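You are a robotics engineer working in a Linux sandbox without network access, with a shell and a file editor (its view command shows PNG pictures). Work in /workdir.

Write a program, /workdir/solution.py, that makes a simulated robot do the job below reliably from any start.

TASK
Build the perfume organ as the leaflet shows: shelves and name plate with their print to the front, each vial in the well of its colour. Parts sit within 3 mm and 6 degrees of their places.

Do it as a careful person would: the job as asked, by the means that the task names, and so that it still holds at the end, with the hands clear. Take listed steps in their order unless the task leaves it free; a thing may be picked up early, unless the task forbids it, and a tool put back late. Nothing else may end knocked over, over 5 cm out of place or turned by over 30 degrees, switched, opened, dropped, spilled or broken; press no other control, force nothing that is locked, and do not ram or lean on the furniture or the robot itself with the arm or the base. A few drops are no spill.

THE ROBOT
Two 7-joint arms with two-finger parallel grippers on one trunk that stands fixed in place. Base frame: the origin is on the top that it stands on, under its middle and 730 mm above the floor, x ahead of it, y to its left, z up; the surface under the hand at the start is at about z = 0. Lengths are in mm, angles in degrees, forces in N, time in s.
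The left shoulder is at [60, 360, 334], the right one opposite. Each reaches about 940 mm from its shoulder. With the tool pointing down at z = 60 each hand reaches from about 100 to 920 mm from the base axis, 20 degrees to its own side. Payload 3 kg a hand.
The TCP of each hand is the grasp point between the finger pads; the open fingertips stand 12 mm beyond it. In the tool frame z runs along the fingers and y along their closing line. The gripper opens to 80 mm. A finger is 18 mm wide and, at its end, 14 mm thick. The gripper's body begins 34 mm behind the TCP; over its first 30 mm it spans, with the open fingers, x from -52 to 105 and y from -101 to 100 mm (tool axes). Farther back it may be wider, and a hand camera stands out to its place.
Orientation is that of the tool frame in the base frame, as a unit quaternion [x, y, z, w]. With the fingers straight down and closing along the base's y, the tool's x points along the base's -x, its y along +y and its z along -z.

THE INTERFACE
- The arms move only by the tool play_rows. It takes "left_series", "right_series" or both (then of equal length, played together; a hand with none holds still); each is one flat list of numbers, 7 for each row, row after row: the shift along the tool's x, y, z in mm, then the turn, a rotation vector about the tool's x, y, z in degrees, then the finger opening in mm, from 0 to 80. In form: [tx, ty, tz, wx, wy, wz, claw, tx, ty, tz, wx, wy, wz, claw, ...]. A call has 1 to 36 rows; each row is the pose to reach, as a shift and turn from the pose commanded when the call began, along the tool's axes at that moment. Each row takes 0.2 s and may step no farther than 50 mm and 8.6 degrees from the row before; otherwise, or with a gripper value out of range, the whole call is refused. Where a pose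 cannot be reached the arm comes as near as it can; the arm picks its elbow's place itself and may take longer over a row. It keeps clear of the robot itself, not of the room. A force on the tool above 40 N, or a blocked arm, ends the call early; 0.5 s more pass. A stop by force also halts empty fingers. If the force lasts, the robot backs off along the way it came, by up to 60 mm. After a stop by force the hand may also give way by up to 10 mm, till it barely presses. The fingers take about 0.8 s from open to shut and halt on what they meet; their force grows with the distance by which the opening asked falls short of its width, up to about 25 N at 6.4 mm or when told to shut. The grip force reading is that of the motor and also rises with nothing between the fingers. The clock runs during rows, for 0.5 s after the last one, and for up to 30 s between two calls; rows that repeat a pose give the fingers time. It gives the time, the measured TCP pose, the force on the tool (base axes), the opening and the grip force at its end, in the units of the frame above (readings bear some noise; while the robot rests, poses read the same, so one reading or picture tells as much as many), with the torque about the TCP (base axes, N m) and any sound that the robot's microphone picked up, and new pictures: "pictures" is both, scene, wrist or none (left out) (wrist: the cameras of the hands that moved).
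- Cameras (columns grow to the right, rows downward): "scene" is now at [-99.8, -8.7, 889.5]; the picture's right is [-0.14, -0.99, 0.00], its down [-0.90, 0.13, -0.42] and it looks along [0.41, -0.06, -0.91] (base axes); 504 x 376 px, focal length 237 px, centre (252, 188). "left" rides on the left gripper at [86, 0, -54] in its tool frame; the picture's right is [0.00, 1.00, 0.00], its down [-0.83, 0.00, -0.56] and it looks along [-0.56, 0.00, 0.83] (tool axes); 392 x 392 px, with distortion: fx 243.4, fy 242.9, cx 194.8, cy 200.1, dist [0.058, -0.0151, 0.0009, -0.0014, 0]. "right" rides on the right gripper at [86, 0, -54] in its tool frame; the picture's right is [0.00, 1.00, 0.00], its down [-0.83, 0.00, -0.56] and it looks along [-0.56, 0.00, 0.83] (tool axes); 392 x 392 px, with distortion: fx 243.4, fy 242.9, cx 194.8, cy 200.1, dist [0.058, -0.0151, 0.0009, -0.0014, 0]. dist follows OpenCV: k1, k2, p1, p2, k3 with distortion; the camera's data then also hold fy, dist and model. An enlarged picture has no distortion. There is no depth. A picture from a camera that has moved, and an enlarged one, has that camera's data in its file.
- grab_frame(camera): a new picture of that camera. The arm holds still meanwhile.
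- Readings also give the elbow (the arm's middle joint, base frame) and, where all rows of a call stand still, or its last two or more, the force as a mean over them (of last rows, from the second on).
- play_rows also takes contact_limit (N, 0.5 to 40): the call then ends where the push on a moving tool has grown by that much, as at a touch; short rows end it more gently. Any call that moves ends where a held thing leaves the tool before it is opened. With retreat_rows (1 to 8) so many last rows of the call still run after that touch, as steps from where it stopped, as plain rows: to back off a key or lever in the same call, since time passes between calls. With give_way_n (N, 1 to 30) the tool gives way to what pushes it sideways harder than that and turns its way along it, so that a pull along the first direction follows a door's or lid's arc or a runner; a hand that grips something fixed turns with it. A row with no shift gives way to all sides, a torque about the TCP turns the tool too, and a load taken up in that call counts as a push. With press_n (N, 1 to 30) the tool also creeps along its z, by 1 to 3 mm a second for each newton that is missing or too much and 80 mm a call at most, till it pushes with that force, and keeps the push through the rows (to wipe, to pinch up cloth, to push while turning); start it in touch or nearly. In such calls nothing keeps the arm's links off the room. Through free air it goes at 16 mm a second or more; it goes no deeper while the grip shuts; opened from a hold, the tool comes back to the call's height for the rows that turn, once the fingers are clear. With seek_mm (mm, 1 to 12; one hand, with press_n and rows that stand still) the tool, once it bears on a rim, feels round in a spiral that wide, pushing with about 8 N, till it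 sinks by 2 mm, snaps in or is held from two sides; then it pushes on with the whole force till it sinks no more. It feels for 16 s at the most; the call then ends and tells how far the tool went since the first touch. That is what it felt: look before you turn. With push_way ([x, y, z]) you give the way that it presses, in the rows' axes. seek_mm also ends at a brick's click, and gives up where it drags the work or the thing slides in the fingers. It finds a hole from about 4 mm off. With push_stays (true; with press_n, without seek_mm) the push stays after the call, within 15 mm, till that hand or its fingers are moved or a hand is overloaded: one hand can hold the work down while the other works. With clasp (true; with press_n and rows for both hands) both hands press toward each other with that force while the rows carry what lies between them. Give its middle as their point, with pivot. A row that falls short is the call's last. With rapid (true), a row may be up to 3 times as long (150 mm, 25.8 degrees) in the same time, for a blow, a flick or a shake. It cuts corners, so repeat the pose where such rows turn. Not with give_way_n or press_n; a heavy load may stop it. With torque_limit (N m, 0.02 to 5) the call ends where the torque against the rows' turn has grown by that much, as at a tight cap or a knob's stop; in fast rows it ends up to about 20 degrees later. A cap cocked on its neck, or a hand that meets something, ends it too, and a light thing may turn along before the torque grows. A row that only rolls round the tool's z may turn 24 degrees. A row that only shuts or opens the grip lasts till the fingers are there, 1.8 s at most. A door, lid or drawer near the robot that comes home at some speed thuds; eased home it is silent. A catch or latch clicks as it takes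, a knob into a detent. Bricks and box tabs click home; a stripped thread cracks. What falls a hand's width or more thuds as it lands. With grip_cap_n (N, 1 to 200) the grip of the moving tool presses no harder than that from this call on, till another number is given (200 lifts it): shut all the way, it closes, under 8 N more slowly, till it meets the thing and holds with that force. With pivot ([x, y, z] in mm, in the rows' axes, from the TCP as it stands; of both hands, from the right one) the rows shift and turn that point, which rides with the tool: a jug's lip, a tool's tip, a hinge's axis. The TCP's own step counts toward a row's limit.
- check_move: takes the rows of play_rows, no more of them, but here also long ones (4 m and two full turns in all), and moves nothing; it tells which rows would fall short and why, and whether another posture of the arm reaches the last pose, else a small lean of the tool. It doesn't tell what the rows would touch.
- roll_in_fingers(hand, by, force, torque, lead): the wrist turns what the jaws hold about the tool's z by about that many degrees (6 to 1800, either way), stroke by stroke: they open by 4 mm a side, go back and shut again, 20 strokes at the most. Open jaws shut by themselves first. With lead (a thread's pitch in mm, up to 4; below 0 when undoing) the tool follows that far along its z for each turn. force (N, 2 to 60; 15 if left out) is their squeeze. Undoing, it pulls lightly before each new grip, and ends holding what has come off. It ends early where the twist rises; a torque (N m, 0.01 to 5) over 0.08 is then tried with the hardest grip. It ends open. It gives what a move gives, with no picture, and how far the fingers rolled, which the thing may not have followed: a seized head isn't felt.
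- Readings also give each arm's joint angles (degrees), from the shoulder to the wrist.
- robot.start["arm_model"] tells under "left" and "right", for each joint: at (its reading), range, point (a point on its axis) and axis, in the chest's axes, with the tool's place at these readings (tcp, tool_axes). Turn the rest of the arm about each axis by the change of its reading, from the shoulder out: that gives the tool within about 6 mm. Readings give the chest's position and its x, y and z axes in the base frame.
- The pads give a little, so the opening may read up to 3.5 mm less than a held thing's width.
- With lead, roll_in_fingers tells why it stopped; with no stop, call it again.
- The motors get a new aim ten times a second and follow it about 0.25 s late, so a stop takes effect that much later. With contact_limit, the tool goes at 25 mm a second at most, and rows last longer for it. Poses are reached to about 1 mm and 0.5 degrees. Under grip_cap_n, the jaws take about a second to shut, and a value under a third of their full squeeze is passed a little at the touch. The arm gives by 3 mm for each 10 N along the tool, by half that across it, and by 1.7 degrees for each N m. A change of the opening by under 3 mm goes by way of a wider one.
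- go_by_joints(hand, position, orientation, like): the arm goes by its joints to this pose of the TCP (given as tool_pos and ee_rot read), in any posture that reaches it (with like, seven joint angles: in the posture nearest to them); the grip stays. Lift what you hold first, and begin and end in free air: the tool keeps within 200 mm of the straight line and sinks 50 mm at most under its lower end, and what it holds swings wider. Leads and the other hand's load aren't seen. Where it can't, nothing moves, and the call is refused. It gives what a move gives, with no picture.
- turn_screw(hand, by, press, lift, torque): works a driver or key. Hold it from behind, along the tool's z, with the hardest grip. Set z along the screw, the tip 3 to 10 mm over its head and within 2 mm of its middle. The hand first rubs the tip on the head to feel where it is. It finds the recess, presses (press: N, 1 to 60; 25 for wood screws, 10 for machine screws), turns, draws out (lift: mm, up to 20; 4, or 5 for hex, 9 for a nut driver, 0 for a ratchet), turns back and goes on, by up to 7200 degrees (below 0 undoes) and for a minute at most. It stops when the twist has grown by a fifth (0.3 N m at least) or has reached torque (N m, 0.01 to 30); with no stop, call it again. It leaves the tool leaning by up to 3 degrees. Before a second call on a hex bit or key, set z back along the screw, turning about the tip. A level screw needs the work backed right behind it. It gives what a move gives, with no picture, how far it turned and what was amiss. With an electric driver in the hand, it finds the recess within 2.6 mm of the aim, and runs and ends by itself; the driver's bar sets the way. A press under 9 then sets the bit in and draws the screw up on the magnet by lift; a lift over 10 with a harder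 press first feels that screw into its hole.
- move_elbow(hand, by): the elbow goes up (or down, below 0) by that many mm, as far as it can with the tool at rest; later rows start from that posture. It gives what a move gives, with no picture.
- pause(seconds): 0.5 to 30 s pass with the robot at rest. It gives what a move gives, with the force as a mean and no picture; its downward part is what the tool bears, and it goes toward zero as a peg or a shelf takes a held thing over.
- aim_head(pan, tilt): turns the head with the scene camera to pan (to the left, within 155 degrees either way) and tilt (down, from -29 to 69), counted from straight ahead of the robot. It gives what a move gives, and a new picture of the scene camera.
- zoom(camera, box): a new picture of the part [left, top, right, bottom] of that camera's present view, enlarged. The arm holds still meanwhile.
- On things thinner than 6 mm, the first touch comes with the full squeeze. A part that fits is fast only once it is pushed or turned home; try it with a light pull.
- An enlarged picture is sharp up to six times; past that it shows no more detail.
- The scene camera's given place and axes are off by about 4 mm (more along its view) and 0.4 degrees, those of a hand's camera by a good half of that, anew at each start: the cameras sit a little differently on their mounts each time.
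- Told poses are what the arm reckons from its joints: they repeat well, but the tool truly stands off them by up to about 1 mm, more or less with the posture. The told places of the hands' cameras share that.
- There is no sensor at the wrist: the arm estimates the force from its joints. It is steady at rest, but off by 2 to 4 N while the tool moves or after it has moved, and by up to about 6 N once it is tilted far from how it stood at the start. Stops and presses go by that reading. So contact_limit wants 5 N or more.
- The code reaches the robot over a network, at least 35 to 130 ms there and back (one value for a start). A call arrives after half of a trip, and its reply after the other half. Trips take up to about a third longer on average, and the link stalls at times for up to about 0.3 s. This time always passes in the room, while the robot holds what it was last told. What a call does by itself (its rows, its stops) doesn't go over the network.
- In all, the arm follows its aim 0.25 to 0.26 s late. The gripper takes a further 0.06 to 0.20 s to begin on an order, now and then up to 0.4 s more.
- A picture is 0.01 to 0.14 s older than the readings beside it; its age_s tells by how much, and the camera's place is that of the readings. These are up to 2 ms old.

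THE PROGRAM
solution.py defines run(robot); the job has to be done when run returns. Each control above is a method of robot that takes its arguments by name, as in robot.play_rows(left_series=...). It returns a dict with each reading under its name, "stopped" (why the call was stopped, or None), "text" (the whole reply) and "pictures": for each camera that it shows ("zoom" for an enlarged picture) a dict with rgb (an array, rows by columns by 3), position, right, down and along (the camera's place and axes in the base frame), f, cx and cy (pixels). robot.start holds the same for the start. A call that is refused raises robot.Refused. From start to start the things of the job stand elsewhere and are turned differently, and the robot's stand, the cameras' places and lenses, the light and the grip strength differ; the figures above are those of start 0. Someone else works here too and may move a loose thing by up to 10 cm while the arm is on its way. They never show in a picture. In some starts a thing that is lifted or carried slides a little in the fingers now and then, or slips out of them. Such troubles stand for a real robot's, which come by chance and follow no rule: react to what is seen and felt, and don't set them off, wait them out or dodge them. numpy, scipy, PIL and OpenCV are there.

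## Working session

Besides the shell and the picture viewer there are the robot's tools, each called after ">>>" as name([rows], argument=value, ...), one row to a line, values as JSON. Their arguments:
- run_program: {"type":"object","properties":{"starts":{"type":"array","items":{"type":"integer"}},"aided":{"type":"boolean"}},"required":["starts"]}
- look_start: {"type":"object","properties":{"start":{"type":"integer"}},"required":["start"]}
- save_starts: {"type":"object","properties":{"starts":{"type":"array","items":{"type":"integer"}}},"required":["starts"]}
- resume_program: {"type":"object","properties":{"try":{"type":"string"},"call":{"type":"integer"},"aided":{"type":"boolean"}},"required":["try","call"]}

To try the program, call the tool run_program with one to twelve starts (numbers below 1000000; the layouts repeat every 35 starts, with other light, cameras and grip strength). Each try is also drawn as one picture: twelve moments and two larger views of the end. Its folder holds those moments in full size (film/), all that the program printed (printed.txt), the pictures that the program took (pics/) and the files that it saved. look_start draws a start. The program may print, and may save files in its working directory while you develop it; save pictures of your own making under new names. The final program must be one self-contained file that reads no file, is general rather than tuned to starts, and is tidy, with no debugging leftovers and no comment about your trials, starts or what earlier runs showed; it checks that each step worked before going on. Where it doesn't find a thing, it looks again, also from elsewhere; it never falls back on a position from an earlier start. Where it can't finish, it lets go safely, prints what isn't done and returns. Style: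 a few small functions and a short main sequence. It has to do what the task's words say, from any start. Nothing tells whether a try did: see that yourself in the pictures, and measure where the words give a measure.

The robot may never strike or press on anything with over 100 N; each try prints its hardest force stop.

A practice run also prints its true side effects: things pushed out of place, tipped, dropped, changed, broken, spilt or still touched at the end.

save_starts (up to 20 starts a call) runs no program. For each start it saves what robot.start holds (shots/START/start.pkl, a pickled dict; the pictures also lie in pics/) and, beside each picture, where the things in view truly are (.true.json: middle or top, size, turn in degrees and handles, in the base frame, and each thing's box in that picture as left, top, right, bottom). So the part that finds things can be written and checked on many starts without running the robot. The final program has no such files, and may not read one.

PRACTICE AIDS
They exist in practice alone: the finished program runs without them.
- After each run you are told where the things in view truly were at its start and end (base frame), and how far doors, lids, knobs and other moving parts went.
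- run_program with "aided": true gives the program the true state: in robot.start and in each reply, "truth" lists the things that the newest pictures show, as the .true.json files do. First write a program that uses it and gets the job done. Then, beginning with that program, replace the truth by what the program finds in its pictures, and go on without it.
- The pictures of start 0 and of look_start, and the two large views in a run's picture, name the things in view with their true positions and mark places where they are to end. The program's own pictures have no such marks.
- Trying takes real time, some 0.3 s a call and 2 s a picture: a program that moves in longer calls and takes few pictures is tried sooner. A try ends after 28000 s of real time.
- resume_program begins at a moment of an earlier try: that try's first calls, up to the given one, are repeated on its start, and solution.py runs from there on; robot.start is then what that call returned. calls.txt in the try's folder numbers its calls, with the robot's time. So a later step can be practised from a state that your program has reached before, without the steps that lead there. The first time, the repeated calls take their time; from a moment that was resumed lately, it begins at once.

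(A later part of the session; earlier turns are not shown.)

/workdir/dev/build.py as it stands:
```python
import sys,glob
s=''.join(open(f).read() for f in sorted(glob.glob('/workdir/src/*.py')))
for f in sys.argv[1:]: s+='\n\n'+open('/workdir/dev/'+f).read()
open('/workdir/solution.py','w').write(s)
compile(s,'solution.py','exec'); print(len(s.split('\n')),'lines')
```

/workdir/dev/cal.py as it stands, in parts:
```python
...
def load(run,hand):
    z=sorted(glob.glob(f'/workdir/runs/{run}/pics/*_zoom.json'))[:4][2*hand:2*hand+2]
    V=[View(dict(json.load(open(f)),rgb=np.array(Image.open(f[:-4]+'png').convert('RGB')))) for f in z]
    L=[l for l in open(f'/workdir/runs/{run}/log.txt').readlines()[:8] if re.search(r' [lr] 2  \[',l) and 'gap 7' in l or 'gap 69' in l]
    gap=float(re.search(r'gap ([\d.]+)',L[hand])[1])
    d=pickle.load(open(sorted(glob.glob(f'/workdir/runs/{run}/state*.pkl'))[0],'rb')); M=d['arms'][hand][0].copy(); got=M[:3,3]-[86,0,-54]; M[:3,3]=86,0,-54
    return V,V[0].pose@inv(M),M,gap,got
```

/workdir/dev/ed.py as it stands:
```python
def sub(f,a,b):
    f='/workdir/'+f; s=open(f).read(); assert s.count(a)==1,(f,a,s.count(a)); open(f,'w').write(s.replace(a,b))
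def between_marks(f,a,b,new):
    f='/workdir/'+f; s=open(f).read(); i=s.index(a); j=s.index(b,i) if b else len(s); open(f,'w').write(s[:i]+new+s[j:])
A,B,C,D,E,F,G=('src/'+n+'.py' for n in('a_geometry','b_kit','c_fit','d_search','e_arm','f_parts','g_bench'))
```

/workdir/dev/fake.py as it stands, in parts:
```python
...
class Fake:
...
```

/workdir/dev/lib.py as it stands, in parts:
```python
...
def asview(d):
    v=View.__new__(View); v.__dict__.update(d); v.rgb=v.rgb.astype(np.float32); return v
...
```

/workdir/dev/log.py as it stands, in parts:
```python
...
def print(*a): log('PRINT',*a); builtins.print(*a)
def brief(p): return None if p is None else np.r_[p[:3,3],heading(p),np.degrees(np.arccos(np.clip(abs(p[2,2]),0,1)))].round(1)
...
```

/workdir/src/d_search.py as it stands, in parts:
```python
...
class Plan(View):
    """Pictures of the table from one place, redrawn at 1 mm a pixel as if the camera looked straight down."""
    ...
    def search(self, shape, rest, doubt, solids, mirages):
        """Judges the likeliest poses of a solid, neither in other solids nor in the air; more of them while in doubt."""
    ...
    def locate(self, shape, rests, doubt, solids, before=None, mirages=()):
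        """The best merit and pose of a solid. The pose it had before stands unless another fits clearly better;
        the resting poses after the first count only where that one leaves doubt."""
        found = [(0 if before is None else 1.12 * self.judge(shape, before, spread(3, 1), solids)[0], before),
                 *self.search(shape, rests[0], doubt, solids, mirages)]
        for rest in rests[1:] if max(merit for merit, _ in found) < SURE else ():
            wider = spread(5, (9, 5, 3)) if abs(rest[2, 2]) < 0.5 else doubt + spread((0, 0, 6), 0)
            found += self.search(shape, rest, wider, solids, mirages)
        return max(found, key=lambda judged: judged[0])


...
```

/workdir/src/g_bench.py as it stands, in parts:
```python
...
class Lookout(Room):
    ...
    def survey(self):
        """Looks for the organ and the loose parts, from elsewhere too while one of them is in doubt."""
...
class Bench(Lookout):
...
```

View /workdir/dev/m.png

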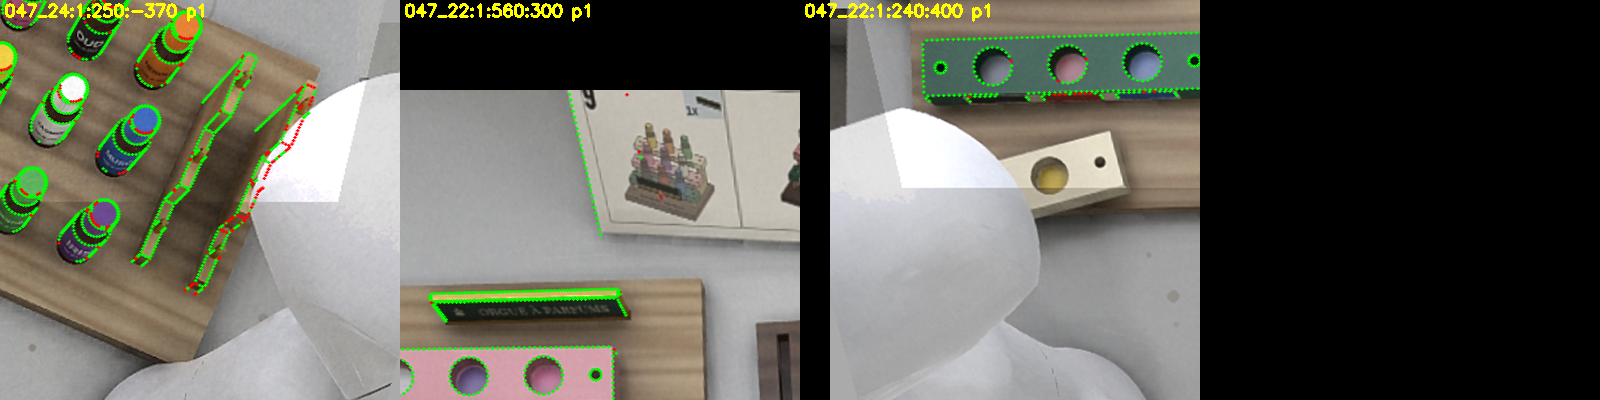

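```bash
cd /workdir/dev; ls /workdir/runs/047_start22 | tr '\n' ' '; cat > e72.py <<'EOF'
from ed import *
sub(D,"""            found += self.search(shape, rest, wider, solids, mirages)
""","""            found += [(0.9 * merit, pose) for merit, pose in self.search(shape, rest, wider, solids, mirages)]
""")
EOF
python3 e72.py; cat > t92.py <<'EOF'
from syn import *
import os
def resurvey(run,k=1,loud=False):
    b=Bench(Fake(start)); d=pickle.load(open(f'/workdir/runs/{run}/plan{k}.pkl','rb'))
    for p in b.parts: p.pose,p.done,pw=d['before'][p.name]; p.placed_with=pw
    def plans():
        for s in ('','l','r'):
            f=f'/workdir/runs/{run}/plan{k}{s}.pkl'
            if not os.path.exists(f): print('   no plan',s); continue
            e=pickle.load(open(f,'rb')); plan=Plan([asview(v) for v in (e['views'] if isinstance(e,dict) else e)])
            _l=plan.locate
            def loc(shape,*a,_l=_l):
                r=_l(shape,*a); n=next((p.name for p in b.parts if p.shape is shape),'base')
                if r[0]<1.7 or s: print('  ',s,n,round(r[0],2),None if r[1] is None else brief(r[1]))
                return r
            plan.locate=loc
            yield plan
    b.plans=plans
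    t=time.time(); b.survey(); print(run,k,'%.0fs'%(time.time()-t))
for a in sys.argv[1:]: resurvey(*(a.split(':')[0],int((a+':1').split(':')[1])))
EOF
export OMP_NUM_THREADS=1 OPENBLAS_NUM_THREADS=1; python3 t92.py 047_start24:1 > /tmp/a.txt 2>&1 & python3 t92.py 047_start22:1; wait; cat /tmp/a.txt
```

```text
calls.txt film film.png fit001.jpg fit001.pkl fit002.jpg fit002.pkl fit003.jpg fit003.pkl fit004.jpg fit004.pkl fit005.jpg fit005.pkl fit006.jpg fit006.pkl fit007.jpg fit007.pkl fit008.jpg fit008.pkl fit009.jpg fit009.pkl fit010.jpg fit010.pkl fit011.jpg fit011.pkl fit012.jpg fit012.pkl fit013.jpg fit013.pkl fit014.jpg fit014.pkl fit015.jpg fit015.pkl fit016.jpg fit016.pkl fit017.jpg fit017.pkl fit018.jpg fit018.pkl fit019.jpg fit019.pkl fit020.jpg fit020.pkl fit021.jpg fit021.pkl fit022.jpg fit022.pkl fit023.jpg fit023.pkl fit024.jpg fit024.pkl fit025.jpg fit025.pkl fit026.jpg fit026.pkl fit027.jpg fit027.pkl log.txt pics plan1.jpg plan1.pkl plan2.jpg plan2.pkl plan3.jpg plan3.pkl plan4.jpg plan4.pkl plan5.jpg plan5.pkl plan6.jpg plan6.pkl plan7.jpg plan7.pkl plan8.jpg plan8.pkl printed.txt solution.py state128.pkl state140.pkl state148.pkl state156.pkl state164.pkl state172.pkl state180.pkl state188.pkl state34.pkl state81.pkl     cream shelf 1.34 [584.91 308.43  28.02  13.38  95.62  -0.32]
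   no plan l
   no plan r
047_start22 1 112s
    right side 1.48 [ 217.36 -387.42   13.71 -117.6     0.45  -14.75]
   l right side 1.3 [ 260.82 -322.36   14.12  -24.21    0.48  -16.51]
   r right side 1.68 [ 243.33 -391.77    3.54 -113.73   -0.2     0.33]
047_start24 1 55s
```

```bash
cd /workdir; cp -r src dev/src_v9; python3 dev/build.py log.py; pgrep -fa python | head
```

```text
1602 lines
```

>>> run_program(starts=[25,26,27,28,29,30,31,32,33,34])

```text
start 25: the program ran to its end; ended at 1008 s after 944 calls; force stops 0; side effects: none; picture: runs/048_start25/film.png
truly, at the start (base frame, mm): organ base middle [398.0, -16.0, 8.0], turned -87.0 degrees; stepped side middle [364.0, -352.0, 52.0], turned -87.0 degrees; stepped side middle [367.0, -398.0, 52.0], turned -87.0 degrees; green organ shelf middle [350.0, 271.0, 20.0], turned -90.0 degrees; black essence vial middle [430.0, -245.0, 43.0], turned -87.0 degrees; red essence vial middle [283.0, -198.0, 43.0], turned -87.0 degrees; blue essence vial middle [361.0, -304.0, 43.0], turned -87.0 degrees; pink organ shelf middle [420.0, 271.0, 20.0], turned -90.0 degrees; pink essence vial middle [427.0, -190.0, 43.0], turned -87.0 degrees; purple essence vial middle [289.0, -308.0, 43.0], turned -87.0 degrees; white essence vial middle [358.0, -249.0, 43.0], turned -87.0 degrees; cream organ shelf middle [218.0, 301.0, 17.0], turned 49.0 degrees; yellow essence vial middle [355.0, -194.0, 43.0], turned -87.0 degrees; orange essence vial middle [433.0, -300.0, 43.0], turned -87.0 degrees; green essence vial middle [286.0, -253.0, 43.0], turned -87.0 degrees; name plate middle [490.0, 271.0, 21.0], turned -90.0 degrees
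truly, at the end (base frame, mm): organ base middle [398.0, -16.0, 8.0], turned -87.0 degrees; stepped side middle [409.0, 80.0, 54.0], turned -87.0 degrees; stepped side middle [420.0, -110.0, 54.0], turned -87.0 degrees; green organ shelf middle [370.0, -17.0, 40.0], turned -86.0 degrees; black essence vial middle [367.0, 38.0, 72.0], turned -86.0 degrees; red essence vial middle [371.0, -17.0, 72.0], turned -86.0 degrees; blue essence vial middle [375.0, -73.0, 72.0], turned -85.0 degrees; pink organ shelf middle [414.0, -15.0, 68.0], turned -87.0 degrees; pink essence vial middle [411.0, 41.0, 100.0], turned -86.0 degrees; purple essence vial middle [414.0, -16.0, 100.0], turned -78.0 degrees; white essence vial middle [419.0, -71.0, 100.0], turned -86.0 degrees; cream organ shelf middle [458.0, -13.0, 96.0], turned -87.0 degrees; yellow essence vial middle [456.0, 43.0, 128.0], turned -81.0 degrees; orange essence vial middle [459.0, -13.0, 128.0], turned -81.0 degrees; green essence vial middle [461.0, -69.0, 128.0], turned -86.0 degrees; name plate middle [326.0, -20.0, 24.0], turned -87.0 degrees
not done: []

start 26: the program ran to its end; ended at 888 s after 735 calls; force stops 0; side effects: none; picture: runs/048_start26/film.png
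truly, at the start (base frame, mm): organ base middle [362.0, -24.0, 8.0], turned -163.0 degrees; stepped side middle [376.0, -363.0, 52.0], turned -83.0 degrees; stepped side middle [381.0, -409.0, 52.0], turned -83.0 degrees; green organ shelf middle [340.0, 272.0, 20.0], turned -87.0 degrees; black essence vial middle [436.0, -253.0, 43.0], turned -83.0 degrees; red essence vial middle [286.0, -215.0, 43.0], turned -83.0 degrees; blue essence vial middle [370.0, -316.0, 43.0], turned -83.0 degrees; pink organ shelf middle [410.0, 276.0, 20.0], turned -87.0 degrees; pink essence vial middle [429.0, -198.0, 43.0], turned -83.0 degrees; purple essence vial middle [299.0, -324.0, 43.0], turned -83.0 degrees; white essence vial middle [364.0, -261.0, 43.0], turned -83.0 degrees; cream organ shelf middle [235.0, 228.0, 19.0], turned 103.0 degrees; yellow essence vial middle [358.0, -206.0, 43.0], turned -83.0 degrees; orange essence vial middle [442.0, -307.0, 43.0], turned -83.0 degrees; green essence vial middle [293.0, -269.0, 43.0], turned -83.0 degrees; name plate middle [480.0, 280.0, 21.0], turned -87.0 degrees
truly, at the end (base frame, mm): organ base middle [362.0, -25.0, 8.0], turned -163.0 degrees; stepped side middle [276.0, -68.0, 54.0], turned -163.0 degrees; stepped side middle [458.0, -12.0, 54.0], turned -163.0 degrees; green organ shelf middle [354.0, 2.0, 40.0], turned -163.0 degrees; black essence vial middle [408.0, 19.0, 72.0], turned -162.0 degrees; red essence vial middle [355.0, 2.0, 72.0], turned -162.0 degrees; blue essence vial middle [301.0, -15.0, 72.0], turned -162.0 degrees; pink organ shelf middle [367.0, -40.0, 68.0], turned -163.0 degrees; pink essence vial middle [420.0, -24.0, 100.0], turned -162.0 degrees; purple essence vial middle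 [367.0, -40.0, 100.0], turned -162.0 degrees; white essence vial middle [314.0, -57.0, 100.0], turned -162.0 degrees; cream organ shelf middle [380.0, -82.0, 96.0], turned -163.0 degrees; yellow essence vial middle [434.0, -66.0, 128.0], turned -163.0 degrees; orange essence vial middle [380.0, -82.0, 128.0], turned -162.0 degrees; green essence vial middle [327.0, -99.0, 128.0], turned -163.0 degrees; name plate middle [342.0, 44.0, 24.0], turned -163.0 degrees
not done: []

start 27: the program ran to its end; ended at 918 s after 794 calls; force stops 0; side effects: none; picture: runs/048_start27/film.png
truly, at the start (base frame, mm): organ base middle [405.0, -4.0, 8.0], turned -87.0 degrees; stepped side middle [329.0, -352.0, 52.0], turned -97.0 degrees; stepped side middle [323.0, -398.0, 52.0], turned -97.0 degrees; green organ shelf middle [238.0, -13.0, 8.0], turned -88.0 degrees; black essence vial middle [413.0, -259.0, 43.0], turned -97.0 degrees; red essence vial middle [278.0, -186.0, 43.0], turned -97.0 degrees; blue essence vial middle [335.0, -304.0, 43.0], turned -97.0 degrees; pink organ shelf middle [193.0, 244.0, 8.0], turned 85.0 degrees; pink essence vial middle [420.0, -205.0, 43.0], turned -97.0 degrees; purple essence vial middle [263.0, -295.0, 43.0], turned -97.0 degrees; white essence vial middle [342.0, -250.0, 43.0], turned -97.0 degrees; cream organ shelf middle [357.0, 300.0, 20.0], turned 172.0 degrees; yellow essence vial middle [349.0, -195.0, 43.0], turned -97.0 degrees; orange essence vial middle [406.0, -314.0, 43.0], turned -97.0 degrees; green essence vial middle [271.0, -241.0, 43.0], turned -97.0 degrees; name plate middle [488.0, 265.0, 21.0], turned -90.0 degrees
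truly, at the end (base frame, mm): organ base middle [405.0, -4.0, 8.0], turned -87.0 degrees; stepped side middle [426.0, -98.0, 54.0], turned -87.0 degrees; stepped side middle [417.0, 91.0, 54.0], turned -87.0 degrees; green organ shelf middle [377.0, -6.0, 40.0], turned -87.0 degrees; black essence vial middle [375.0, 50.0, 72.0], turned -87.0 degrees; red essence vial middle [377.0, -6.0, 72.0], turned -86.0 degrees; blue essence vial middle [381.0, -62.0, 72.0], turned -87.0 degrees; pink organ shelf middle [422.0, -4.0, 68.0], turned -87.0 degrees; pink essence vial middle [419.0, 52.0, 100.0], turned -87.0 degrees; purple essence vial middle [421.0, -5.0, 100.0], turned -87.0 degrees; white essence vial middle [424.0, -60.0, 100.0], turned -87.0 degrees; cream organ shelf middle [465.0, -1.0, 96.0], turned -88.0 degrees; yellow essence vial middle [463.0, 54.0, 128.0], turned -87.0 degrees; orange essence vial middle [466.0, -1.0, 128.0], turned -87.0 degrees; green essence vial middle [467.0, -58.0, 128.0], turned -87.0 degrees; name plate middle [333.0, -8.0, 24.0], turned -87.0 degrees
not done: []

start 28: the program ran to its end; ended at 997 s after 802 calls; force stops 0; side effects: none; picture: runs/048_start28/film.png
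truly, at the start (base frame, mm): organ base middle [314.0, -28.0, 8.0], turned -171.0 degrees; stepped side middle [359.0, -372.0, 52.0], turned -88.0 degrees; stepped side middle [361.0, -418.0, 52.0], turned -88.0 degrees; green organ shelf middle [221.0, 159.0, 18.0], turned -8.0 degrees; black essence vial middle [428.0, -266.0, 43.0], turned -88.0 degrees; red essence vial middle [282.0, -216.0, 43.0], turned -88.0 degrees; blue essence vial middle [358.0, -324.0, 43.0], turned -88.0 degrees; pink organ shelf middle [418.0, 265.0, 20.0], turned -90.0 degrees; pink essence vial middle [426.0, -211.0, 43.0], turned -88.0 degrees; purple essence vial middle [286.0, -326.0, 43.0], turned -88.0 degrees; white essence vial middle [356.0, -269.0, 43.0], turned -88.0 degrees; cream organ shelf middle [226.0, 329.0, 16.0], turned 79.0 degrees; yellow essence vial middle [354.0, -214.0, 43.0], turned -88.0 degrees; orange essence vial middle [430.0, -321.0, 43.0], turned -88.0 degrees; green essence vial middle [284.0, -271.0, 43.0], turned -88.0 degrees; name plate middle [488.0, 265.0, 21.0], turned -90.0 degrees
truly, at the end (base frame, mm): organ base middle [315.0, -28.0, 8.0], turned -171.0 degrees; stepped side middle [223.0, -58.0, 54.0], turned -171.0 degrees; stepped side middle [411.0, -29.0, 54.0], turned -171.0 degrees; green organ shelf middle [311.0, 0.0, 40.0], turned -171.0 degrees; black essence vial middle [367.0, 8.0, 72.0], turned -171.0 degrees; red essence vial middle [311.0, -1.0, 72.0], turned -171.0 degrees; blue essence vial middle [255.0, -10.0, 72.0], turned -171.0 degrees; pink organ shelf middle [317.0, -43.0, 68.0], turned -171.0 degrees; pink essence vial middle [373.0, -35.0, 100.0], turned -171.0 degrees; purple essence vial middle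 [317.0, -43.0, 100.0], turned -171.0 degrees; white essence vial middle [262.0, -52.0, 100.0], turned -171.0 degrees; cream organ shelf middle [324.0, -87.0, 96.0], turned -171.0 degrees; yellow essence vial middle [380.0, -79.0, 128.0], turned -171.0 degrees; orange essence vial middle [324.0, -87.0, 128.0], turned -171.0 degrees; green essence vial middle [269.0, -95.0, 128.0], turned -171.0 degrees; name plate middle [304.0, 43.0, 24.0], turned -171.0 degrees
not done: []

start 29: the program ran to its end; ended at 947 s after 772 calls; force stops 0; side effects: none; picture: runs/048_start29/film.png
truly, at the start (base frame, mm): organ base middle [317.0, -11.0, 8.0], turned -10.0 degrees; stepped side middle [365.0, -345.0, 52.0], turned -84.0 degrees; stepped side middle [370.0, -391.0, 52.0], turned -84.0 degrees; green organ shelf middle [348.0, 265.0, 20.0], turned -90.0 degrees; black essence vial middle [427.0, -236.0, 43.0], turned -84.0 degrees; red essence vial middle [278.0, -195.0, 43.0], turned -84.0 degrees; blue essence vial middle [360.0, -297.0, 43.0], turned -84.0 degrees; pink organ shelf middle [418.0, 265.0, 20.0], turned -90.0 degrees; pink essence vial middle [422.0, -181.0, 43.0], turned -84.0 degrees; purple essence vial middle [289.0, -304.0, 43.0], turned -84.0 degrees; white essence vial middle [355.0, -243.0, 43.0], turned -84.0 degrees; cream organ shelf middle [219.0, 265.0, 17.0], turned -45.0 degrees; yellow essence vial middle [350.0, -188.0, 43.0], turned -84.0 degrees; orange essence vial middle [432.0, -291.0, 43.0], turned -84.0 degrees; green essence vial middle [284.0, -250.0, 43.0], turned -84.0 degrees; name plate middle [488.0, 265.0, 21.0], turned -90.0 degrees
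truly, at the end (base frame, mm): organ base middle [317.0, -11.0, 8.0], turned -10.0 degrees; stepped side middle [413.0, -11.0, 54.0], turned -10.0 degrees; stepped side middle [226.0, 20.0, 54.0], turned -10.0 degrees; green organ shelf middle [313.0, -40.0, 40.0], turned -9.0 degrees; black essence vial middle [258.0, -30.0, 72.0], turned -8.0 degrees; red essence vial middle [312.0, -40.0, 72.0], turned -9.0 degrees; blue essence vial middle [368.0, -49.0, 72.0], turned -9.0 degrees; pink organ shelf middle [320.0, 5.0, 68.0], turned -9.0 degrees; pink essence vial middle [264.0, 13.0, 100.0], turned -9.0 degrees; purple essence vial middle [320.0, 4.0, 100.0], turned -9.0 degrees; white essence vial middle [375.0, -5.0, 100.0], turned -9.0 degrees; cream organ shelf middle [327.0, 48.0, 96.0], turned -9.0 degrees; yellow essence vial middle [272.0, 57.0, 128.0], turned -9.0 degrees; orange essence vial middle [327.0, 47.0, 128.0], turned -9.0 degrees; green essence vial middle [383.0, 38.0, 128.0], turned -9.0 degrees; name plate middle [305.0, -82.0, 24.0], turned -10.0 degrees
not done: []

start 30: the program ran to its end; ended at 1046 s after 833 calls; force stops 0; side effects: none; picture: runs/048_start30/film.png
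truly, at the start (base frame, mm): organ base middle [276.0, -9.0, 8.0], turned 92.0 degrees; stepped side middle [350.0, -337.0, 52.0], turned -91.0 degrees; stepped side middle [349.0, -383.0, 52.0], turned -91.0 degrees; green organ shelf middle [190.0, 298.0, 8.0], turned -75.0 degrees; black essence vial middle [425.0, -236.0, 43.0], turned -91.0 degrees; red essence vial middle [282.0, -178.0, 43.0], turned -91.0 degrees; blue essence vial middle [352.0, -289.0, 43.0], turned -91.0 degrees; pink organ shelf middle [418.0, 265.0, 20.0], turned -90.0 degrees; pink essence vial middle [426.0, -181.0, 43.0], turned -91.0 degrees; purple essence vial middle [280.0, -288.0, 43.0], turned -91.0 degrees; white essence vial middle [353.0, -234.0, 43.0], turned -91.0 degrees; cream organ shelf middle [319.0, 241.0, 20.0], turned -108.0 degrees; yellow essence vial middle [354.0, -179.0, 43.0], turned -91.0 degrees; orange essence vial middle [423.0, -291.0, 43.0], turned -91.0 degrees; green essence vial middle [281.0, -233.0, 43.0], turned -91.0 degrees; name plate middle [488.0, 265.0, 21.0], turned -90.0 degrees
truly, at the end (base frame, mm): organ base middle [276.0, -9.0, 8.0], turned 92.0 degrees; stepped side middle [257.0, 85.0, 54.0], turned 92.0 degrees; stepped side middle [264.0, -105.0, 54.0], turned 92.0 degrees; green organ shelf middle [304.0, -9.0, 40.0], turned 92.0 degrees; black essence vial middle [306.0, -65.0, 72.0], turned 92.0 degrees; red essence vial middle [304.0, -10.0, 72.0], turned 91.0 degrees; blue essence vial middle [302.0, 46.0, 72.0], turned 92.0 degrees; pink organ shelf middle [261.0, -11.0, 68.0], turned 92.0 degrees; pink essence vial middle [263.0, -67.0, 100.0], turned 92.0 degrees; purple essence vial middle [261.0, -11.0,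 100.0], turned 92.0 degrees; white essence vial middle [259.0, 45.0, 100.0], turned 92.0 degrees; cream organ shelf middle [216.0, -11.0, 96.0], turned 92.0 degrees; yellow essence vial middle [218.0, -67.0, 128.0], turned 91.0 degrees; orange essence vial middle [217.0, -12.0, 128.0], turned 92.0 degrees; green essence vial middle [215.0, 45.0, 128.0], turned 91.0 degrees; name plate middle [348.0, -7.0, 24.0], turned 92.0 degrees
not done: []

start 31: the program ran to its end; ended at 1559 s after 1715 calls; force stops 0; side effects: none; picture: runs/048_start31/film.png
truly, at the start (base frame, mm): organ base middle [382.0, -7.0, 8.0], turned -91.0 degrees; stepped side middle [327.0, -361.0, 52.0], turned -104.0 degrees; stepped side middle [316.0, -406.0, 52.0], turned -104.0 degrees; green organ shelf middle [409.0, 256.0, 20.0], turned 103.0 degrees; black essence vial middle [422.0, -278.0, 43.0], turned -104.0 degrees; red essence vial middle [295.0, -191.0, 43.0], turned -104.0 degrees; blue essence vial middle [339.0, -315.0, 43.0], turned -104.0 degrees; pink organ shelf middle [197.0, 216.0, 8.0], turned 89.0 degrees; pink essence vial middle [435.0, -225.0, 43.0], turned -104.0 degrees; purple essence vial middle [269.0, -297.0, 43.0], turned -104.0 degrees; white essence vial middle [352.0, -261.0, 43.0], turned -104.0 degrees; cream organ shelf middle [296.0, 265.0, 20.0], turned 93.0 degrees; yellow essence vial middle [365.0, -208.0, 43.0], turned -104.0 degrees; orange essence vial middle [408.0, -332.0, 43.0], turned -104.0 degrees; green essence vial middle [282.0, -244.0, 43.0], turned -104.0 degrees; name plate middle [488.0, 265.0, 21.0], turned -90.0 degrees
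truly, at the end (base frame, mm): organ base middle [382.0, -7.0, 8.0], turned -91.0 degrees; stepped side middle [397.0, 19.0, 20.0], turned 93.0 degrees; stepped side middle [316.0, -406.0, 52.0], turned -104.0 degrees; green organ shelf middle [409.0, 256.0, 20.0], turned 103.0 degrees; black essence vial middle [422.0, -278.0, 43.0], turned -104.0 degrees; red essence vial middle [295.0, -191.0, 43.0], turned -104.0 degrees; blue essence vial middle [339.0, -315.0, 43.0], turned -104.0 degrees; pink organ shelf middle [197.0, 216.0, 8.0], turned 89.0 degrees; pink essence vial middle [435.0, -225.0, 43.0], turned -104.0 degrees; purple essence vial middle [269.0, -297.0, 43.0], turned -104.0 degrees; white essence vial middle [352.0, -261.0, 43.0], turned -104.0 degrees; cream organ shelf middle [296.0, 265.0, 20.0], turned 93.0 degrees; yellow essence vial middle [365.0, -208.0, 43.0], turned -104.0 degrees; orange essence vial middle [408.0, -332.0, 43.0], turned -104.0 degrees; green essence vial middle [282.0, -244.0, 43.0], turned -104.0 degrees; name plate middle [488.0, 265.0, 21.0], turned -90.0 degrees
stopped in row 8 (right hand): the held thing left the tool; the commanded pose is now the measured one
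the left side is not where it was
no hand can move the left side as things stand
no hand can move the left side as things stand
no hand can move the left side as things stand
no hand can move the left side as things stand
no hand can move the left side as things stand
no hand can move the left side as things stand
not done: ['left side', 'right side', 'cream shelf', 'rose shelf', 'teal shelf', 'yellow vial', 'orange vial', 'green vial', 'pink vial', 'purple vial', 'white vial', 'black vial', 'red vial', 'blue vial', 'name plate']

start 32: the program ran to its end; ended at 1158 s after 960 calls; force stops 0; side effects: none; picture: runs/048_start32/film.png
truly, at the start (base frame, mm): organ base middle [396.0, -3.0, 8.0], turned -97.0 degrees; stepped side middle [348.0, -366.0, 52.0], turned -102.0 degrees; stepped side middle [338.0, -411.0, 52.0], turned -102.0 degrees; green organ shelf middle [345.0, 270.0, 20.0], turned -89.0 degrees; black essence vial middle [440.0, -281.0, 43.0], turned -102.0 degrees; red essence vial middle [311.0, -196.0, 43.0], turned -102.0 degrees; blue essence vial middle [358.0, -319.0, 43.0], turned -102.0 degrees; pink organ shelf middle [415.0, 272.0, 20.0], turned -89.0 degrees; pink essence vial middle [452.0, -227.0, 43.0], turned -102.0 degrees; purple essence vial middle [288.0, -303.0, 43.0], turned -102.0 degrees; white essence vial middle [370.0, -265.0, 43.0], turned -102.0 degrees; cream organ shelf middle [233.0, 205.0, 17.0], turned 95.0 degrees; yellow essence vial middle [382.0, -211.0, 43.0], turned -102.0 degrees; orange essence vial middle [428.0, -334.0, 43.0], turned -102.0 degrees; green essence vial middle [299.0, -250.0, 43.0], turned -102.0 degrees; name plate middle [485.0, 273.0, 21.0], turned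 -89.0 degrees
truly, at the end (base frame, mm): organ base middle [396.0, -3.0, 8.0], turned -97.0 degrees; stepped side middle [424.0, 89.0, 54.0], turned -97.0 degrees; green organ shelf middle [369.0, 0.0, 40.0], turned -97.0 degrees; black essence vial middle [376.0, 55.0, 72.0], turned -96.0 degrees; red essence vial middle [369.0, 0.0, 72.0], turned -96.0 degrees; blue essence vial middle [363.0, -56.0, 72.0], turned -96.0 degrees; pink organ shelf middle [412.0, -5.0, 68.0], turned -97.0 degrees; pink essence vial middle [419.0, 50.0, 100.0], turned -96.0 degrees; purple essence vial middle [412.0, -5.0, 100.0], turned -97.0 degrees; white essence vial middle [406.0, -61.0, 100.0], turned -97.0 degrees; cream organ shelf middle [456.0, -11.0, 96.0], turned -97.0 degrees; yellow essence vial middle [464.0, 44.0, 128.0], turned -91.0 degrees; orange essence vial middle [456.0, -12.0, 128.0], turned -97.0 degrees; green essence vial middle [449.0, -66.0, 128.0], turned -97.0 degrees; name plate middle [503.0, 200.0, 15.0], turned -98.0 degrees
the left arm falls short
the name plate does not go in
the name plate does not go in
the name plate does not go in
stopped in row 10 (left hand): the held thing left the tool; the commanded pose is now the measured one
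no hand can move the name plate as things stand
no hand can move the name plate as things stand
no hand can move the name plate as things stand
not done: ['name plate']

start 33: the program ran to its end; ended at 1293 s after 1872 calls; force stops 0; side effects: none; picture: runs/048_start33/film.png
truly, at the start (base frame, mm): organ base middle [337.0, -9.0, 8.0], turned -95.0 degrees; stepped side middle [321.0, -352.0, 52.0], turned -78.0 degrees; stepped side middle [330.0, -397.0, 52.0], turned -78.0 degrees; green organ shelf middle [290.0, 259.0, 20.0], turned -89.0 degrees; black essence vial middle [370.0, -236.0, 43.0], turned -78.0 degrees; red essence vial middle [218.0, -212.0, 43.0], turned -78.0 degrees; blue essence vial middle [311.0, -305.0, 43.0], turned -78.0 degrees; pink organ shelf middle [360.0, 261.0, 20.0], turned -89.0 degrees; pink essence vial middle [359.0, -183.0, 43.0], turned -78.0 degrees; purple essence vial middle [241.0, -320.0, 43.0], turned -78.0 degrees; white essence vial middle [300.0, -251.0, 43.0], turned -78.0 degrees; cream organ shelf middle [182.0, 153.0, 17.0], turned 90.0 degrees; yellow essence vial middle [288.0, -197.0, 43.0], turned -78.0 degrees; orange essence vial middle [381.0, -290.0, 43.0], turned -78.0 degrees; green essence vial middle [229.0, -266.0, 43.0], turned -78.0 degrees; name plate middle [430.0, 263.0, 21.0], turned -89.0 degrees
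truly, at the end (base frame, mm): organ base middle [337.0, -9.0, 8.0], turned -95.0 degrees; stepped side middle [509.0, 424.0, 48.0], turned 45.0 degrees; stepped side middle [330.0, -397.0, 52.0], turned -78.0 degrees; green organ shelf middle [290.0, 259.0, 20.0], turned -89.0 degrees; black essence vial middle [370.0, -236.0, 43.0], turned -78.0 degrees; red essence vial middle [218.0, -212.0, 43.0], turned -78.0 degrees; blue essence vial middle [311.0, -305.0, 43.0], turned -78.0 degrees; pink organ shelf middle [360.0, 261.0, 20.0], turned -89.0 degrees; pink essence vial middle [359.0, -183.0, 43.0], turned -78.0 degrees; purple essence vial middle [241.0, -320.0, 43.0], turned -78.0 degrees; white essence vial middle [300.0, -251.0, 43.0], turned -78.0 degrees; cream organ shelf middle [182.0, 153.0, 17.0], turned 90.0 degrees; yellow essence vial middle [288.0, -197.0, 43.0], turned -78.0 degrees; orange essence vial middle [381.0, -290.0, 43.0], turned -78.0 degrees; green essence vial middle [229.0, -266.0, 43.0], turned -78.0 degrees; name plate middle [430.0, 263.0, 21.0], turned -89.0 degrees
no hand can move the left side as things stand
no hand can move the left side as things stand
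no hand can move the left side as things stand
no hand can move the left side as things stand
no hand can move the left side as things stand
no hand can move the left side as things stand
no hand can move the left side as things stand
no hand can move the left side as things stand
not done: ['left side', 'right side', 'cream shelf', 'rose shelf', 'teal shelf', 'yellow vial', 'orange vial', 'green vial', 'pink vial', 'purple vial', 'white vial', 'black vial', 'red vial', 'blue vial', 'name plate']

start 34: the program ran to its end; ended at 810 s after 727 calls; force stops 0; side effects: none; picture: runs/048_start34/film.png
truly, at the start (base frame, mm): organ base middle [372.0, -7.0, 8.0], turned -89.0 degrees; stepped side middle [327.0, -347.0, 52.0], turned -99.0 degrees; stepped side middle [320.0, -393.0, 52.0], turned -99.0 degrees; green organ shelf middle [273.0, 303.0, 20.0], turned 86.0 degrees; black essence vial middle [414.0, -257.0, 43.0], turned -99.0 degrees; red essence vial middle [280.0, -180.0, 43.0], turned -99.0 degrees; blue essence vial middle [334.0, -300.0, 43.0], turned -99.0 degrees; pink organ shelf middle [416.0, 271.0, 20.0], turned -89.0 degrees; pink essence vial middle [422.0, -202.0, 43.0], turned -99.0 degrees; purple essence vial middle [263.0, -289.0, 43.0], turned -99.0 degrees; white essence vial middle [343.0, -245.0, 43.0], turned -99.0 degrees; cream organ shelf middle [180.0, 221.0, 8.0], turned 79.0 degrees; yellow essence vial middle [351.0, -191.0, 43.0], turned -99.0 degrees; orange essence vial middle [405.0, -311.0, 43.0], turned -99.0 degrees; green essence vial middle [272.0, -234.0, 43.0], turned -99.0 degrees; name plate middle [486.0, 271.0, 21.0], turned -89.0 degrees
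truly, at the end (base frame, mm): organ base middle [372.0, -7.0, 8.0], turned -89.0 degrees; stepped side middle [386.0, 88.0, 54.0], turned -88.0 degrees; stepped side middle [390.0, -102.0, 54.0], turned -89.0 degrees; green organ shelf middle [344.0, -9.0, 40.0], turned -89.0 degrees; black essence vial middle [343.0, 48.0, 72.0], turned -89.0 degrees; red essence vial middle [344.0, -8.0, 72.0], turned -88.0 degrees; blue essence vial middle [345.0, -64.0, 72.0], turned -89.0 degrees; pink organ shelf middle [388.0, -7.0, 68.0], turned -89.0 degrees; pink essence vial middle [387.0, 48.0, 100.0], turned -88.0 degrees; purple essence vial middle [388.0, -8.0, 100.0], turned -89.0 degrees; white essence vial middle [390.0, -64.0, 100.0], turned -88.0 degrees; cream organ shelf middle [431.0, -6.0, 96.0], turned -89.0 degrees; yellow essence vial middle [430.0, 50.0, 128.0], turned -88.0 degrees; orange essence vial middle [432.0, -7.0, 128.0], turned -89.0 degrees; green essence vial middle [432.0, -63.0, 128.0], turned -88.0 degrees; name plate middle [300.0, -9.0, 24.0], turned -89.0 degrees
not done: []
```

```bash
cd /workdir; for s in 31 33; do echo == $s; grep -v "seen\|check_move" runs/048_start$s/log.txt | cut -c1-200 | awk '!/choose|way|None$/' | head -60; done
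```

```text
== 31
   5    7 #3     l 24  [220.0, 800.3, 420.6] gap 80.0 F [2.4, 0.4, -2.1]  err [0.  0.3 0.6]  [-29, -21, -36, 123, -13, 74, 0]
   7    8 #4     l 2  [220.2, 800.3, 420.5] gap 69.9 F [3.0, 0.8, -2.6]  err [0.2 0.1 0.2]  
  17   16 #10     r 21  [219.6, -799.8, 419.9] gap 80.0 F [2.2, 1.3, 0.4]  err [-0.4  0.2 -0.1]  [-34, -20, -32, 123, -11, 74, -1]
  19   17 #11     r 2  [219.9, -799.8, 419.8] gap 69.9 F [1.6, 1.1, 0.8]  err [ 0.1  0.1 -0.1]  
  52   31 #21     r 28  [453.1, -37.5, 200.3] gap 69.9 F [0.4, 0.0, 2.3]  err [-0.4 -0.1 -1.2]  [27, 4, 13, 134, -1, 41, -50]
  56   34 #25     r 3  [383.8, -37.9, 201.3] gap 69.9 F [0.7, 1.3, 1.4]  err [ 0.3 -0.5 -0.2]  
  58   35 #27   fit 1 base 0.98 d [ 0.33  2.75 -6.04 -0.25 -0.16  0.31] at [381.3  -7.8   0.4 -90.7   0.3]
  58   35 #27   head off [ 2.74 -0.38  0.  ] [-1.09  0.25  1.33] [ 0.99  0.11 -3.22]
  58   35 #27 survey 1
  63   41 #29     r 27  [219.6, -800.2, 420.2] gap 69.9 F [0.4, 1.0, 1.1]  err [-0.4 -0.2  0.2]  [-34, -20, -31, 123, -11, 74, -1]
  65   43 #30     elbow r [-34. -20. -31. 123. -11.  74.  -1.] [-59. -17. -10. 124.  -3.  73.  -8.] [-0.06  0.31  0.1  -0.1   0.06 -0.  ]
 136   43 #34 install left side
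 136   43 #34 route left side
 152   43 #36   -> right [  0.    33.    75.   -15.69  15.69  89.  ] 
 158   71 #39     r 11  [368.9, -341.1, 164.9] gap 24.1 F [0.6, -1.7, 1.3]  err [ 0.6 -0.4  0.3]  [2, -13, -1, 159, 6, 54, -169]
 162   74 #43     r 3  [351.5, -408.3, 165.1] gap 24.1 F [-0.7, 1.0, 2.6]  err [0.1 0.4 0.4]  
 164   75 #45   fit 2 left side 0.83 d [-5.35 -2.7  -0.24 -0.26  0.07  0.19] at [ 326.8 -361.     4.2 -103.8    0. ]
 164   75 #45   fit 3 left side 0.33 d [ 5.42  3.28 -0.68  1.12 -0.48  0.26] at [ 326.2 -360.8    3.8   76.3    1. ]
 165   75 #47 pick right left side
 167   77 #49     r 4  [374.0, -373.2, 121.3] gap 24.1 F [1.5, 0.9, 2.3]  err [ 0.1 -0.6 -0.2]  
 169   78 #51   fit 4 left side 0.89 d [ 0.11 -0.48  0.01  0.05 -0.01 -0.18] at [ 326.3 -361.     4.3 -103.9    0. ]
 170   80 #52     r 5  [362.8, -370.3, 92.6] gap 24.1 F [0.2, 0.5, 1.2]  err [-0.1 -0.2  0.2]  
 172   82 #53     r 7 {'contact_limit': 7} [358.6, -368.4, 79.4] gap 24.1 F [1.3, 0.3, 1.7]  err [0.3 0.6 0.1]  
 174   83 #54     r 2  [358.6, -368.5, 79.5] gap 7.5 F [1.2, 0.0, 1.9]  err [0.2 0.2 0.2]  
 178   85 #55     r 7  [358.5, -368.8, 108.7] gap 7.5 F [1.2, -0.2, -0.7]  err [-0.  -0.2 -0.7]  
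 178   85 #55 put right
 186   90 #57     r 21  [429.8, 58.9, 150.9] gap 7.5 F [0.6, 0.0, 1.4]  err [-1.5  0.3 -0.8]  [25, 24, 21, 114, 7, 57, -139]
 192   91 #59   fit 5 organ 1.00 d [-0.43  1.24 -0.21  0.26  0.05  0.  ] at [382.5  -7.4   0.2 -90.7   0.3]
 197   93 #61   fit 6 left side 0.94 d [-0.35 -0.26 -0.08 -0.12  0.01  0.27] at [396.3  59.2  75.6 -90.2   0.2]
 197   93 #61   fit 7 left side 0.94 d [-0.27 -0.38 -0.23 -0.06  0.    0.34] at [396.2  59.1  75.4 -90.2   0.2]
 197   93 #61   fit 8 left side 0.98 d [-0.27 -0.24 -1.13  1.02  0.01  0.37] at [396.3  59.1  74.5 -90.1   1.2]
 200   95 #62     r 11 {'contact_limit': 10} [431.3, 70.9, 126.9] gap 0.0 F [-0.1, 1.1, 1.3] stopped in row 8 (right hand): the held thing left the tool; the commanded pose is now the measured one err
 200   95 #62 PRINT stopped in row 8 (right hand): the held thing left the tool; the commanded pose is now the measured one
 201   96 #63     r 2  [431.7, 70.9, 127.0] gap 0.0 F [-0.2, 0.9, 1.5]  err [0.4 0.  0.1]  
 201   96 #63 survey 2
 210  105 #66     r 13  [219.0, -799.2, 420.2] gap 0.0 F [0.5, 0.8, 1.1]  err [-1.   0.8  0.2]  [-51, -18, -17, 124, -5, 73, -5]
 210  106 #67     elbow r [-51. -18. -17. 124.  -5.  73.  -5.] [-51. -18. -17. 124.  -5.  73.  -6.] [-0.25  0.43  0.2  -0.04  0.16 -0.16]
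 298  141 #73     l 22  [429.8, 360.1, 329.5] gap 69.9 F [2.8, -0.1, -0.1]  err [-0.2  0.1 -0.5]  [19, -33, -17, 150, -11, 63, -81]
 354  173 #83     l 22  [219.5, 799.8, 420.1] gap 69.9 F [2.8, 1.6, -1.1]  err [-0.5 -0.2  0.1]  [-29, -21, -36, 123, -12, 75, 0]
 356  174 #84     elbow l [-29. -21. -36. 123. -12.  75.   0.] [-47. -18. -20. 123.  -6.  74.  -5.] [ 0.02 -0.36  0.3  -0.    0.    0.1 ]
 361  179 #86     r 22  [429.6, -360.3, 329.2] gap 0.0 F [1.5, -0.7, 2.9]  err [-0.4 -0.3 -0.8]  [-1, -32, 1, 150, 0, 61, -91]
 412  183 #94   NOTE hand plans 2
 412  183 #94   NOTE left side [357.2  60.5  19.6  91.8   1.6] False
 412  183 #94 install left side
 412  183 #94 route left side
 438  183 #96   -> right [ 0. 33. 75. -0. -0. 90.] 
 441  217 #98     r 14  [325.7, 22.5, 177.8] gap 24.1 F [1.3, 0.3, 3.0]  err [ 0.3  0.1 -0.8]  [6, 1, 49, 144, 0, 34, 53]
 445  220 #102     r 3  [324.6, 92.1, 179.8] gap 24.1 F [-0.4, -1.1, 1.3]  err [ 1.3 -0.3 -0.8]  
 447  221 #104   fit 9 left side 0.27 d [10.3   2.12  5.38 -0.46 -0.62 -1.4 ] at [354.7  70.5  25.2  90.4   2.2]
 447  221 #104   fit 10 left side 0.34 d [-2.28 -1.96  3.99  0.18 -7.6  -1.17] at [355.1  62.6  23.6 -89.4   6. ]
 447  221 #104   fit 11 left side 0.39 d [11.1   6.18 12.47  0.14  1.87 -1.69] at [348.4  81.1  38.1  88.7   0.4]
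 448  221 #104   fit 12 left side 0.23 d [ 19.28   1.59 -16.3   -2.65 -14.04  -0.87] at [354.   86.3  11.2  91.6  21. ]
 448  221 #104   fit 13 left side 0.39 d [-0.23  7.72 14.47  2.43  6.48 -2.71] at [351.7  69.9  27.9  88.6  10.1]
 448  221 #104   fit 14 left side 0.33 d [ 32.43  -8.32   3.38  -7.99 -11.13   4.58] at [371.4  85.5  18.3  98.4  23.6]
 449  221 #104   fit 15 left side 0.23 d [ 24.39   3.24  10.59   0.58 -13.39  -4.75] at [339.4  89.8  34.8  83.4  25.6]
 449  221 #104   fit 16 left side 0.49 d [20.95 -2.49 13.15 -6.37 -7.03 -1.59] at [363.4  88.5  30.1  92.5  20.4]
 449  221 #104   fit 17 left side 0.20 d [19.79  3.52  6.96 10.77 -1.76 10.35] at [350.3  73.3  25.4 102.4  16.4]
 449  221 #104   fit 18 left side 0.30 d [17.   -5.2  -0.82 -4.4   0.85 -1.48] at [349.3  83.6  30.9  91.8  17.1]
 450  221 #104   fit 19 left side 0.41 d [14.05 -9.59  2.04 -9.71  5.54 -6.82] at [364.5  70.5  22.4  87.5  22.6]
 450  221 #104   fit 20 left side 0.27 d [  2.27   1.62 -15.04   1.83   3.32  -0.24] at [352.5  93.8  -2.   91.3  17.7]
== 33
   5    7 #3     l 25  [219.8, 799.8, 419.9] gap 79.9 F [0.0, -0.2, 0.6]  err [-0.2 -0.2 -0.1]  [-22, -23, -41, 123, -16, 75, 3]
   6    8 #4     l 2  [220.0, 799.7, 419.8] gap 70.0 F [-0.8, -0.2, 0.4]  err [ 0.1 -0.2 -0.1]  
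  13   15 #10     r 17  [220.0, -800.1, 419.8] gap 79.9 F [1.2, 0.0, -1.4]  err [ 0.  -0.1 -0.2]  [-34, -20, -32, 123, -10, 74, -1]
  14   16 #11     r 2  [220.2, -800.0, 419.8] gap 70.0 F [0.7, -0.2, -1.2]  err [ 0.2  0.1 -0.1]  
  41   29 #21     r 26  [406.5, -46.7, 198.1] gap 70.0 F [-0.1, 1.2, -0.3]  err [ 0.4 -0.5 -1.2]  [28, -2, 14, 143, 0, 39, -48]
  44   31 #25     r 3  [335.6, -46.8, 199.2] gap 70.0 F [-1.6, 0.2, 0.2]  err [-0.5 -0.6 -0.1]  
  46   32 #27   fit 1 base 0.99 d [-7.34  4.85 -3.48 -0.29 -0.07  0.55] at [336.6  -9.3   0.8 -94.8   0.3]
  46   32 #27   head off [5.52 6.85 0.  ] [-0.37  1.11 -0.2 ] [-1.5   0.37 -1.78]
  46   32 #27 survey 1
  51   39 #29     r 28  [219.5, -800.0, 419.4] gap 70.0 F [-1.0, 0.5, -0.5]  err [-0.5  0.  -0.6]  [-35, -20, -31, 123, -10, 74, -2]
  53   41 #30     elbow r [-35. -20. -31. 123. -10.  74.  -2.] [-64. -16.  -6. 124.  -2.  73.  -9.] [-0.37  0.25  0.2   0.   -0.    0.  ]
 135   41 #34 install left side
 135   41 #34 route left side
 149   41 #36   -> right [  0.    33.    75.   -15.69  15.69  89.  ] 
 156   72 #39     r 15  [355.6, -360.3, 163.4] gap 24.5 F [-0.3, 1.0, -1.4]  err [ 0.4 -0.4 -0.7]  [-2, -15, 4, 161, -3, 54, -187]
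 159   74 #43     r 3  [368.2, -429.1, 164.2] gap 24.5 F [0.0, 1.6, 1.0]  err [-0.7 -0.6 -0.2]  
 162   75 #45   fit 2 left side 0.90 d [-3.46  1.97 -0.63  0.49  0.02  0.55] at [ 330.4 -397.4    3.9  -78.2    0.3]
 163   75 #45   fit 3 left side 0.47 d [ 3.43 -1.86 -0.49 -0.13  0.05  0.59] at [ 330.3 -397.4    4.   101.9    0.5]
 163   75 #45 route left side
 193   75 #48   -> right [  0.    33.    75.    15.69  15.69 -89.  ] 
 204   96 #50   fit 4 left side 0.94 d [-0.5  -1.05 -1.   -0.19  0.07  0.11] at [ 329.3 -397.1    2.9  -78.     0.3]
 204   96 #50   fit 5 left side 0.47 d [-1.03 -1.65  1.19 -0.36  0.71 -0.56] at [ 332.2 -398.1    5.   101.3    1.1]
 204   96 #50 route left side
 212  105 #53     r 15  [220.1, -799.5, 420.7] gap 24.5 F [-0.6, 0.7, -0.3]  err [0.1 0.5 0.7]  [-61, -17, -8, 124, -3, 73, -8]
 213  106 #54     elbow r [-61. -17.  -8. 124.  -3.  73.  -8.] [-61. -17.  -8. 124.  -3.  73.  -8.] [ 0.04  0.14 -0.    0.1  -0.06 -0.1 ]
 226  106 #58 lay_aside right side
 226  106 #58 route right side
 253  106 #64   -> left [ 0. 33. 75. -0. -0. 90.] ('NOTE spot', array([510., 425.,   0.,  45.,   0.]))
 261  137 #67     l 16  [345.5, -314.2, 167.1] gap 23.7 F [0.4, 1.5, 1.1]  err [ 0.5 -0.5  1.7]  [58, 43, 12, 80, -9, 58, -97]
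 264  140 #71     l 3  [359.5, -382.1, 165.8] gap 23.7 F [0.1, 0.3, -0.5]  err [0.5 0.2 0.4]  
 267  141 #73   fit 6 right side 0.88 d [-2.45  1.73 -1.65  0.32  0.28  0.58] at [ 320.1 -352.     4.   -77.9    0.4]
 268  141 #73   fit 7 right side 0.52 d [ 2.59 -1.67 -1.5  -0.   -0.45  0.71] at [ 320.  -351.8    4.2  102.2    0.8]
 270  141 #75 pick left right side
 271  143 #77     l 3  [352.7, -345.4, 124.0] gap 23.7 F [0.7, -0.4, -0.3]  err [-0.3  0.2  0.1]  
 273  144 #79   fit 8 right side 0.96 d [ 0.08  0.31  0.12 -0.06 -0.08 -0.07] at [ 320.4 -352.     4.2  -78.     0.4]
 274  146 #80     l 5  [353.0, -345.3, 92.9] gap 23.7 F [-2.1, -0.7, 0.1]  err [-0.2  0.1 -0.1]  
 276  148 #81     l 7 {'contact_limit': 7} [353.1, -345.5, 78.7] gap 23.7 F [1.0, 1.5, 1.1]  err [-0.  -0.1 -0.3]  
 277  149 #82     l 2  [353.1, -345.5, 78.7] gap 7.6 F [-0.7, 0.9, 0.6]  err [-0.  -0.1 -0.1]  
 281  151 #83     l 7  [353.5, -345.0, 108.6] gap 7.6 F [-0.9, 1.0, -0.4]  err [ 0.4  0.5 -0.2]  
 281  151 #83 set_down left
 290  159 #85     l 36  [487.3, 448.5, 146.7] gap 7.6 F [-1.6, 0.9, -0.3]  err [0.5 0.1 2. ]  [16, 1, -27, 150, 1, 29, -57]
 294  160 #87   fit 9 right side 1.00 d [ 0.21 -0.22 -0.07  0.01 -0.09  0.11] at [510.7 425.2  71.9  44.9   0.3]
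 294  160 #87   fit 10 right side 1.00 d [ 0.23  0.03 -0.06  0.52 -0.06  0.14] at [510.6 425.3  71.9  45.    0.6]
 294  160 #87   fit 11 right side 0.97 d [ 0.18 -0.24 -1.31  0.97 -0.13  0.06] at [510.7 425.1  70.7  44.9   1. ]
 297  163 #88     l 6  [486.7, 448.0, 94.3] gap 7.6 F [-0.3, -0.9, -0.7]  err [ 0.1 -0.5 -0.5]  
 301  166 #89     l 14 {'contact_limit': 5} [486.5, 448.1, 74.8] gap 7.6 F [-0.9, 1.2, -1.5] stopped in row 12 (left hand): touch err [-0.1 -0.4  6. ]  
 303  167 #90     l 2  [486.4, 448.1, 74.7] gap 23.7 F [-1.3, 0.8, -1.8]  err [-0.1  0.  -0.1]  
 304  169 #91     l 6  [486.5, 448.2, 104.5] gap 23.7 F [-0.8, -0.9, 0.2]  err [ 0.  -0.1 -0.2]  
 304  169 #91 PRINT no hand can move the left side as things stand
 304  169 #91 survey 2
 309  173 #93     l 17  [217.0, 797.7, 421.1] gap 23.7 F [-0.3, -1.0, -0.7]  err [-3.  -2.3  1.1]  [-24, -24, -40, 124, -15, 75, 3]
 309  174 #94     elbow l [-24. -24. -40. 124. -15.  75.   3.] [-34. -21. -31. 124. -11.  74.  -1.] [-0.08 -0.76  0.   -0.06  0.1   0.16]
 341  174 #98 install left side
 341  174 #98 route left side
 361  174 #99   check: left hand would fall short: row 28, 29, 30 (row 28: the arm would meet the other arm; short by 56.0 mm and 7.0 degrees; no clear posture reaches the last pose from here; it does
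 364  174 #100   check: left hand would fall short: row 28, 29, 30 (row 28: the arm would meet the other arm; short by 67.0 mm and 8.0 degrees; no clear posture reaches the last pose from here; it doe
 366  174 #101   check: left hand would fall short: row 19, 20, 21 (row 19: the arm would meet the other arm; short by 70.0 mm and 9.0 degrees; no clear posture reaches the last pose from here; it doe
 368  174 #102   check: left hand would fall short: row 27, 28, 29 (row 27: the arm would meet the other arm; short by 19.0 mm and 2.0 degrees; no clear posture reaches the last pose from here; it doe
 370  174 #103   check: left hand would fall short: row 27, 28, 29, 30 (row 27: the arm would meet the other arm; short by 29.0 mm and 4.0 degrees; no clear posture reaches the last pose from here; it
 373  174 #104   check: left hand would fall short: row 27, 28, 29, 30 (row 27: the arm would meet the other arm; short by 31.0 mm and 4.0 degrees; no clear posture reaches the last pose from here; it
```

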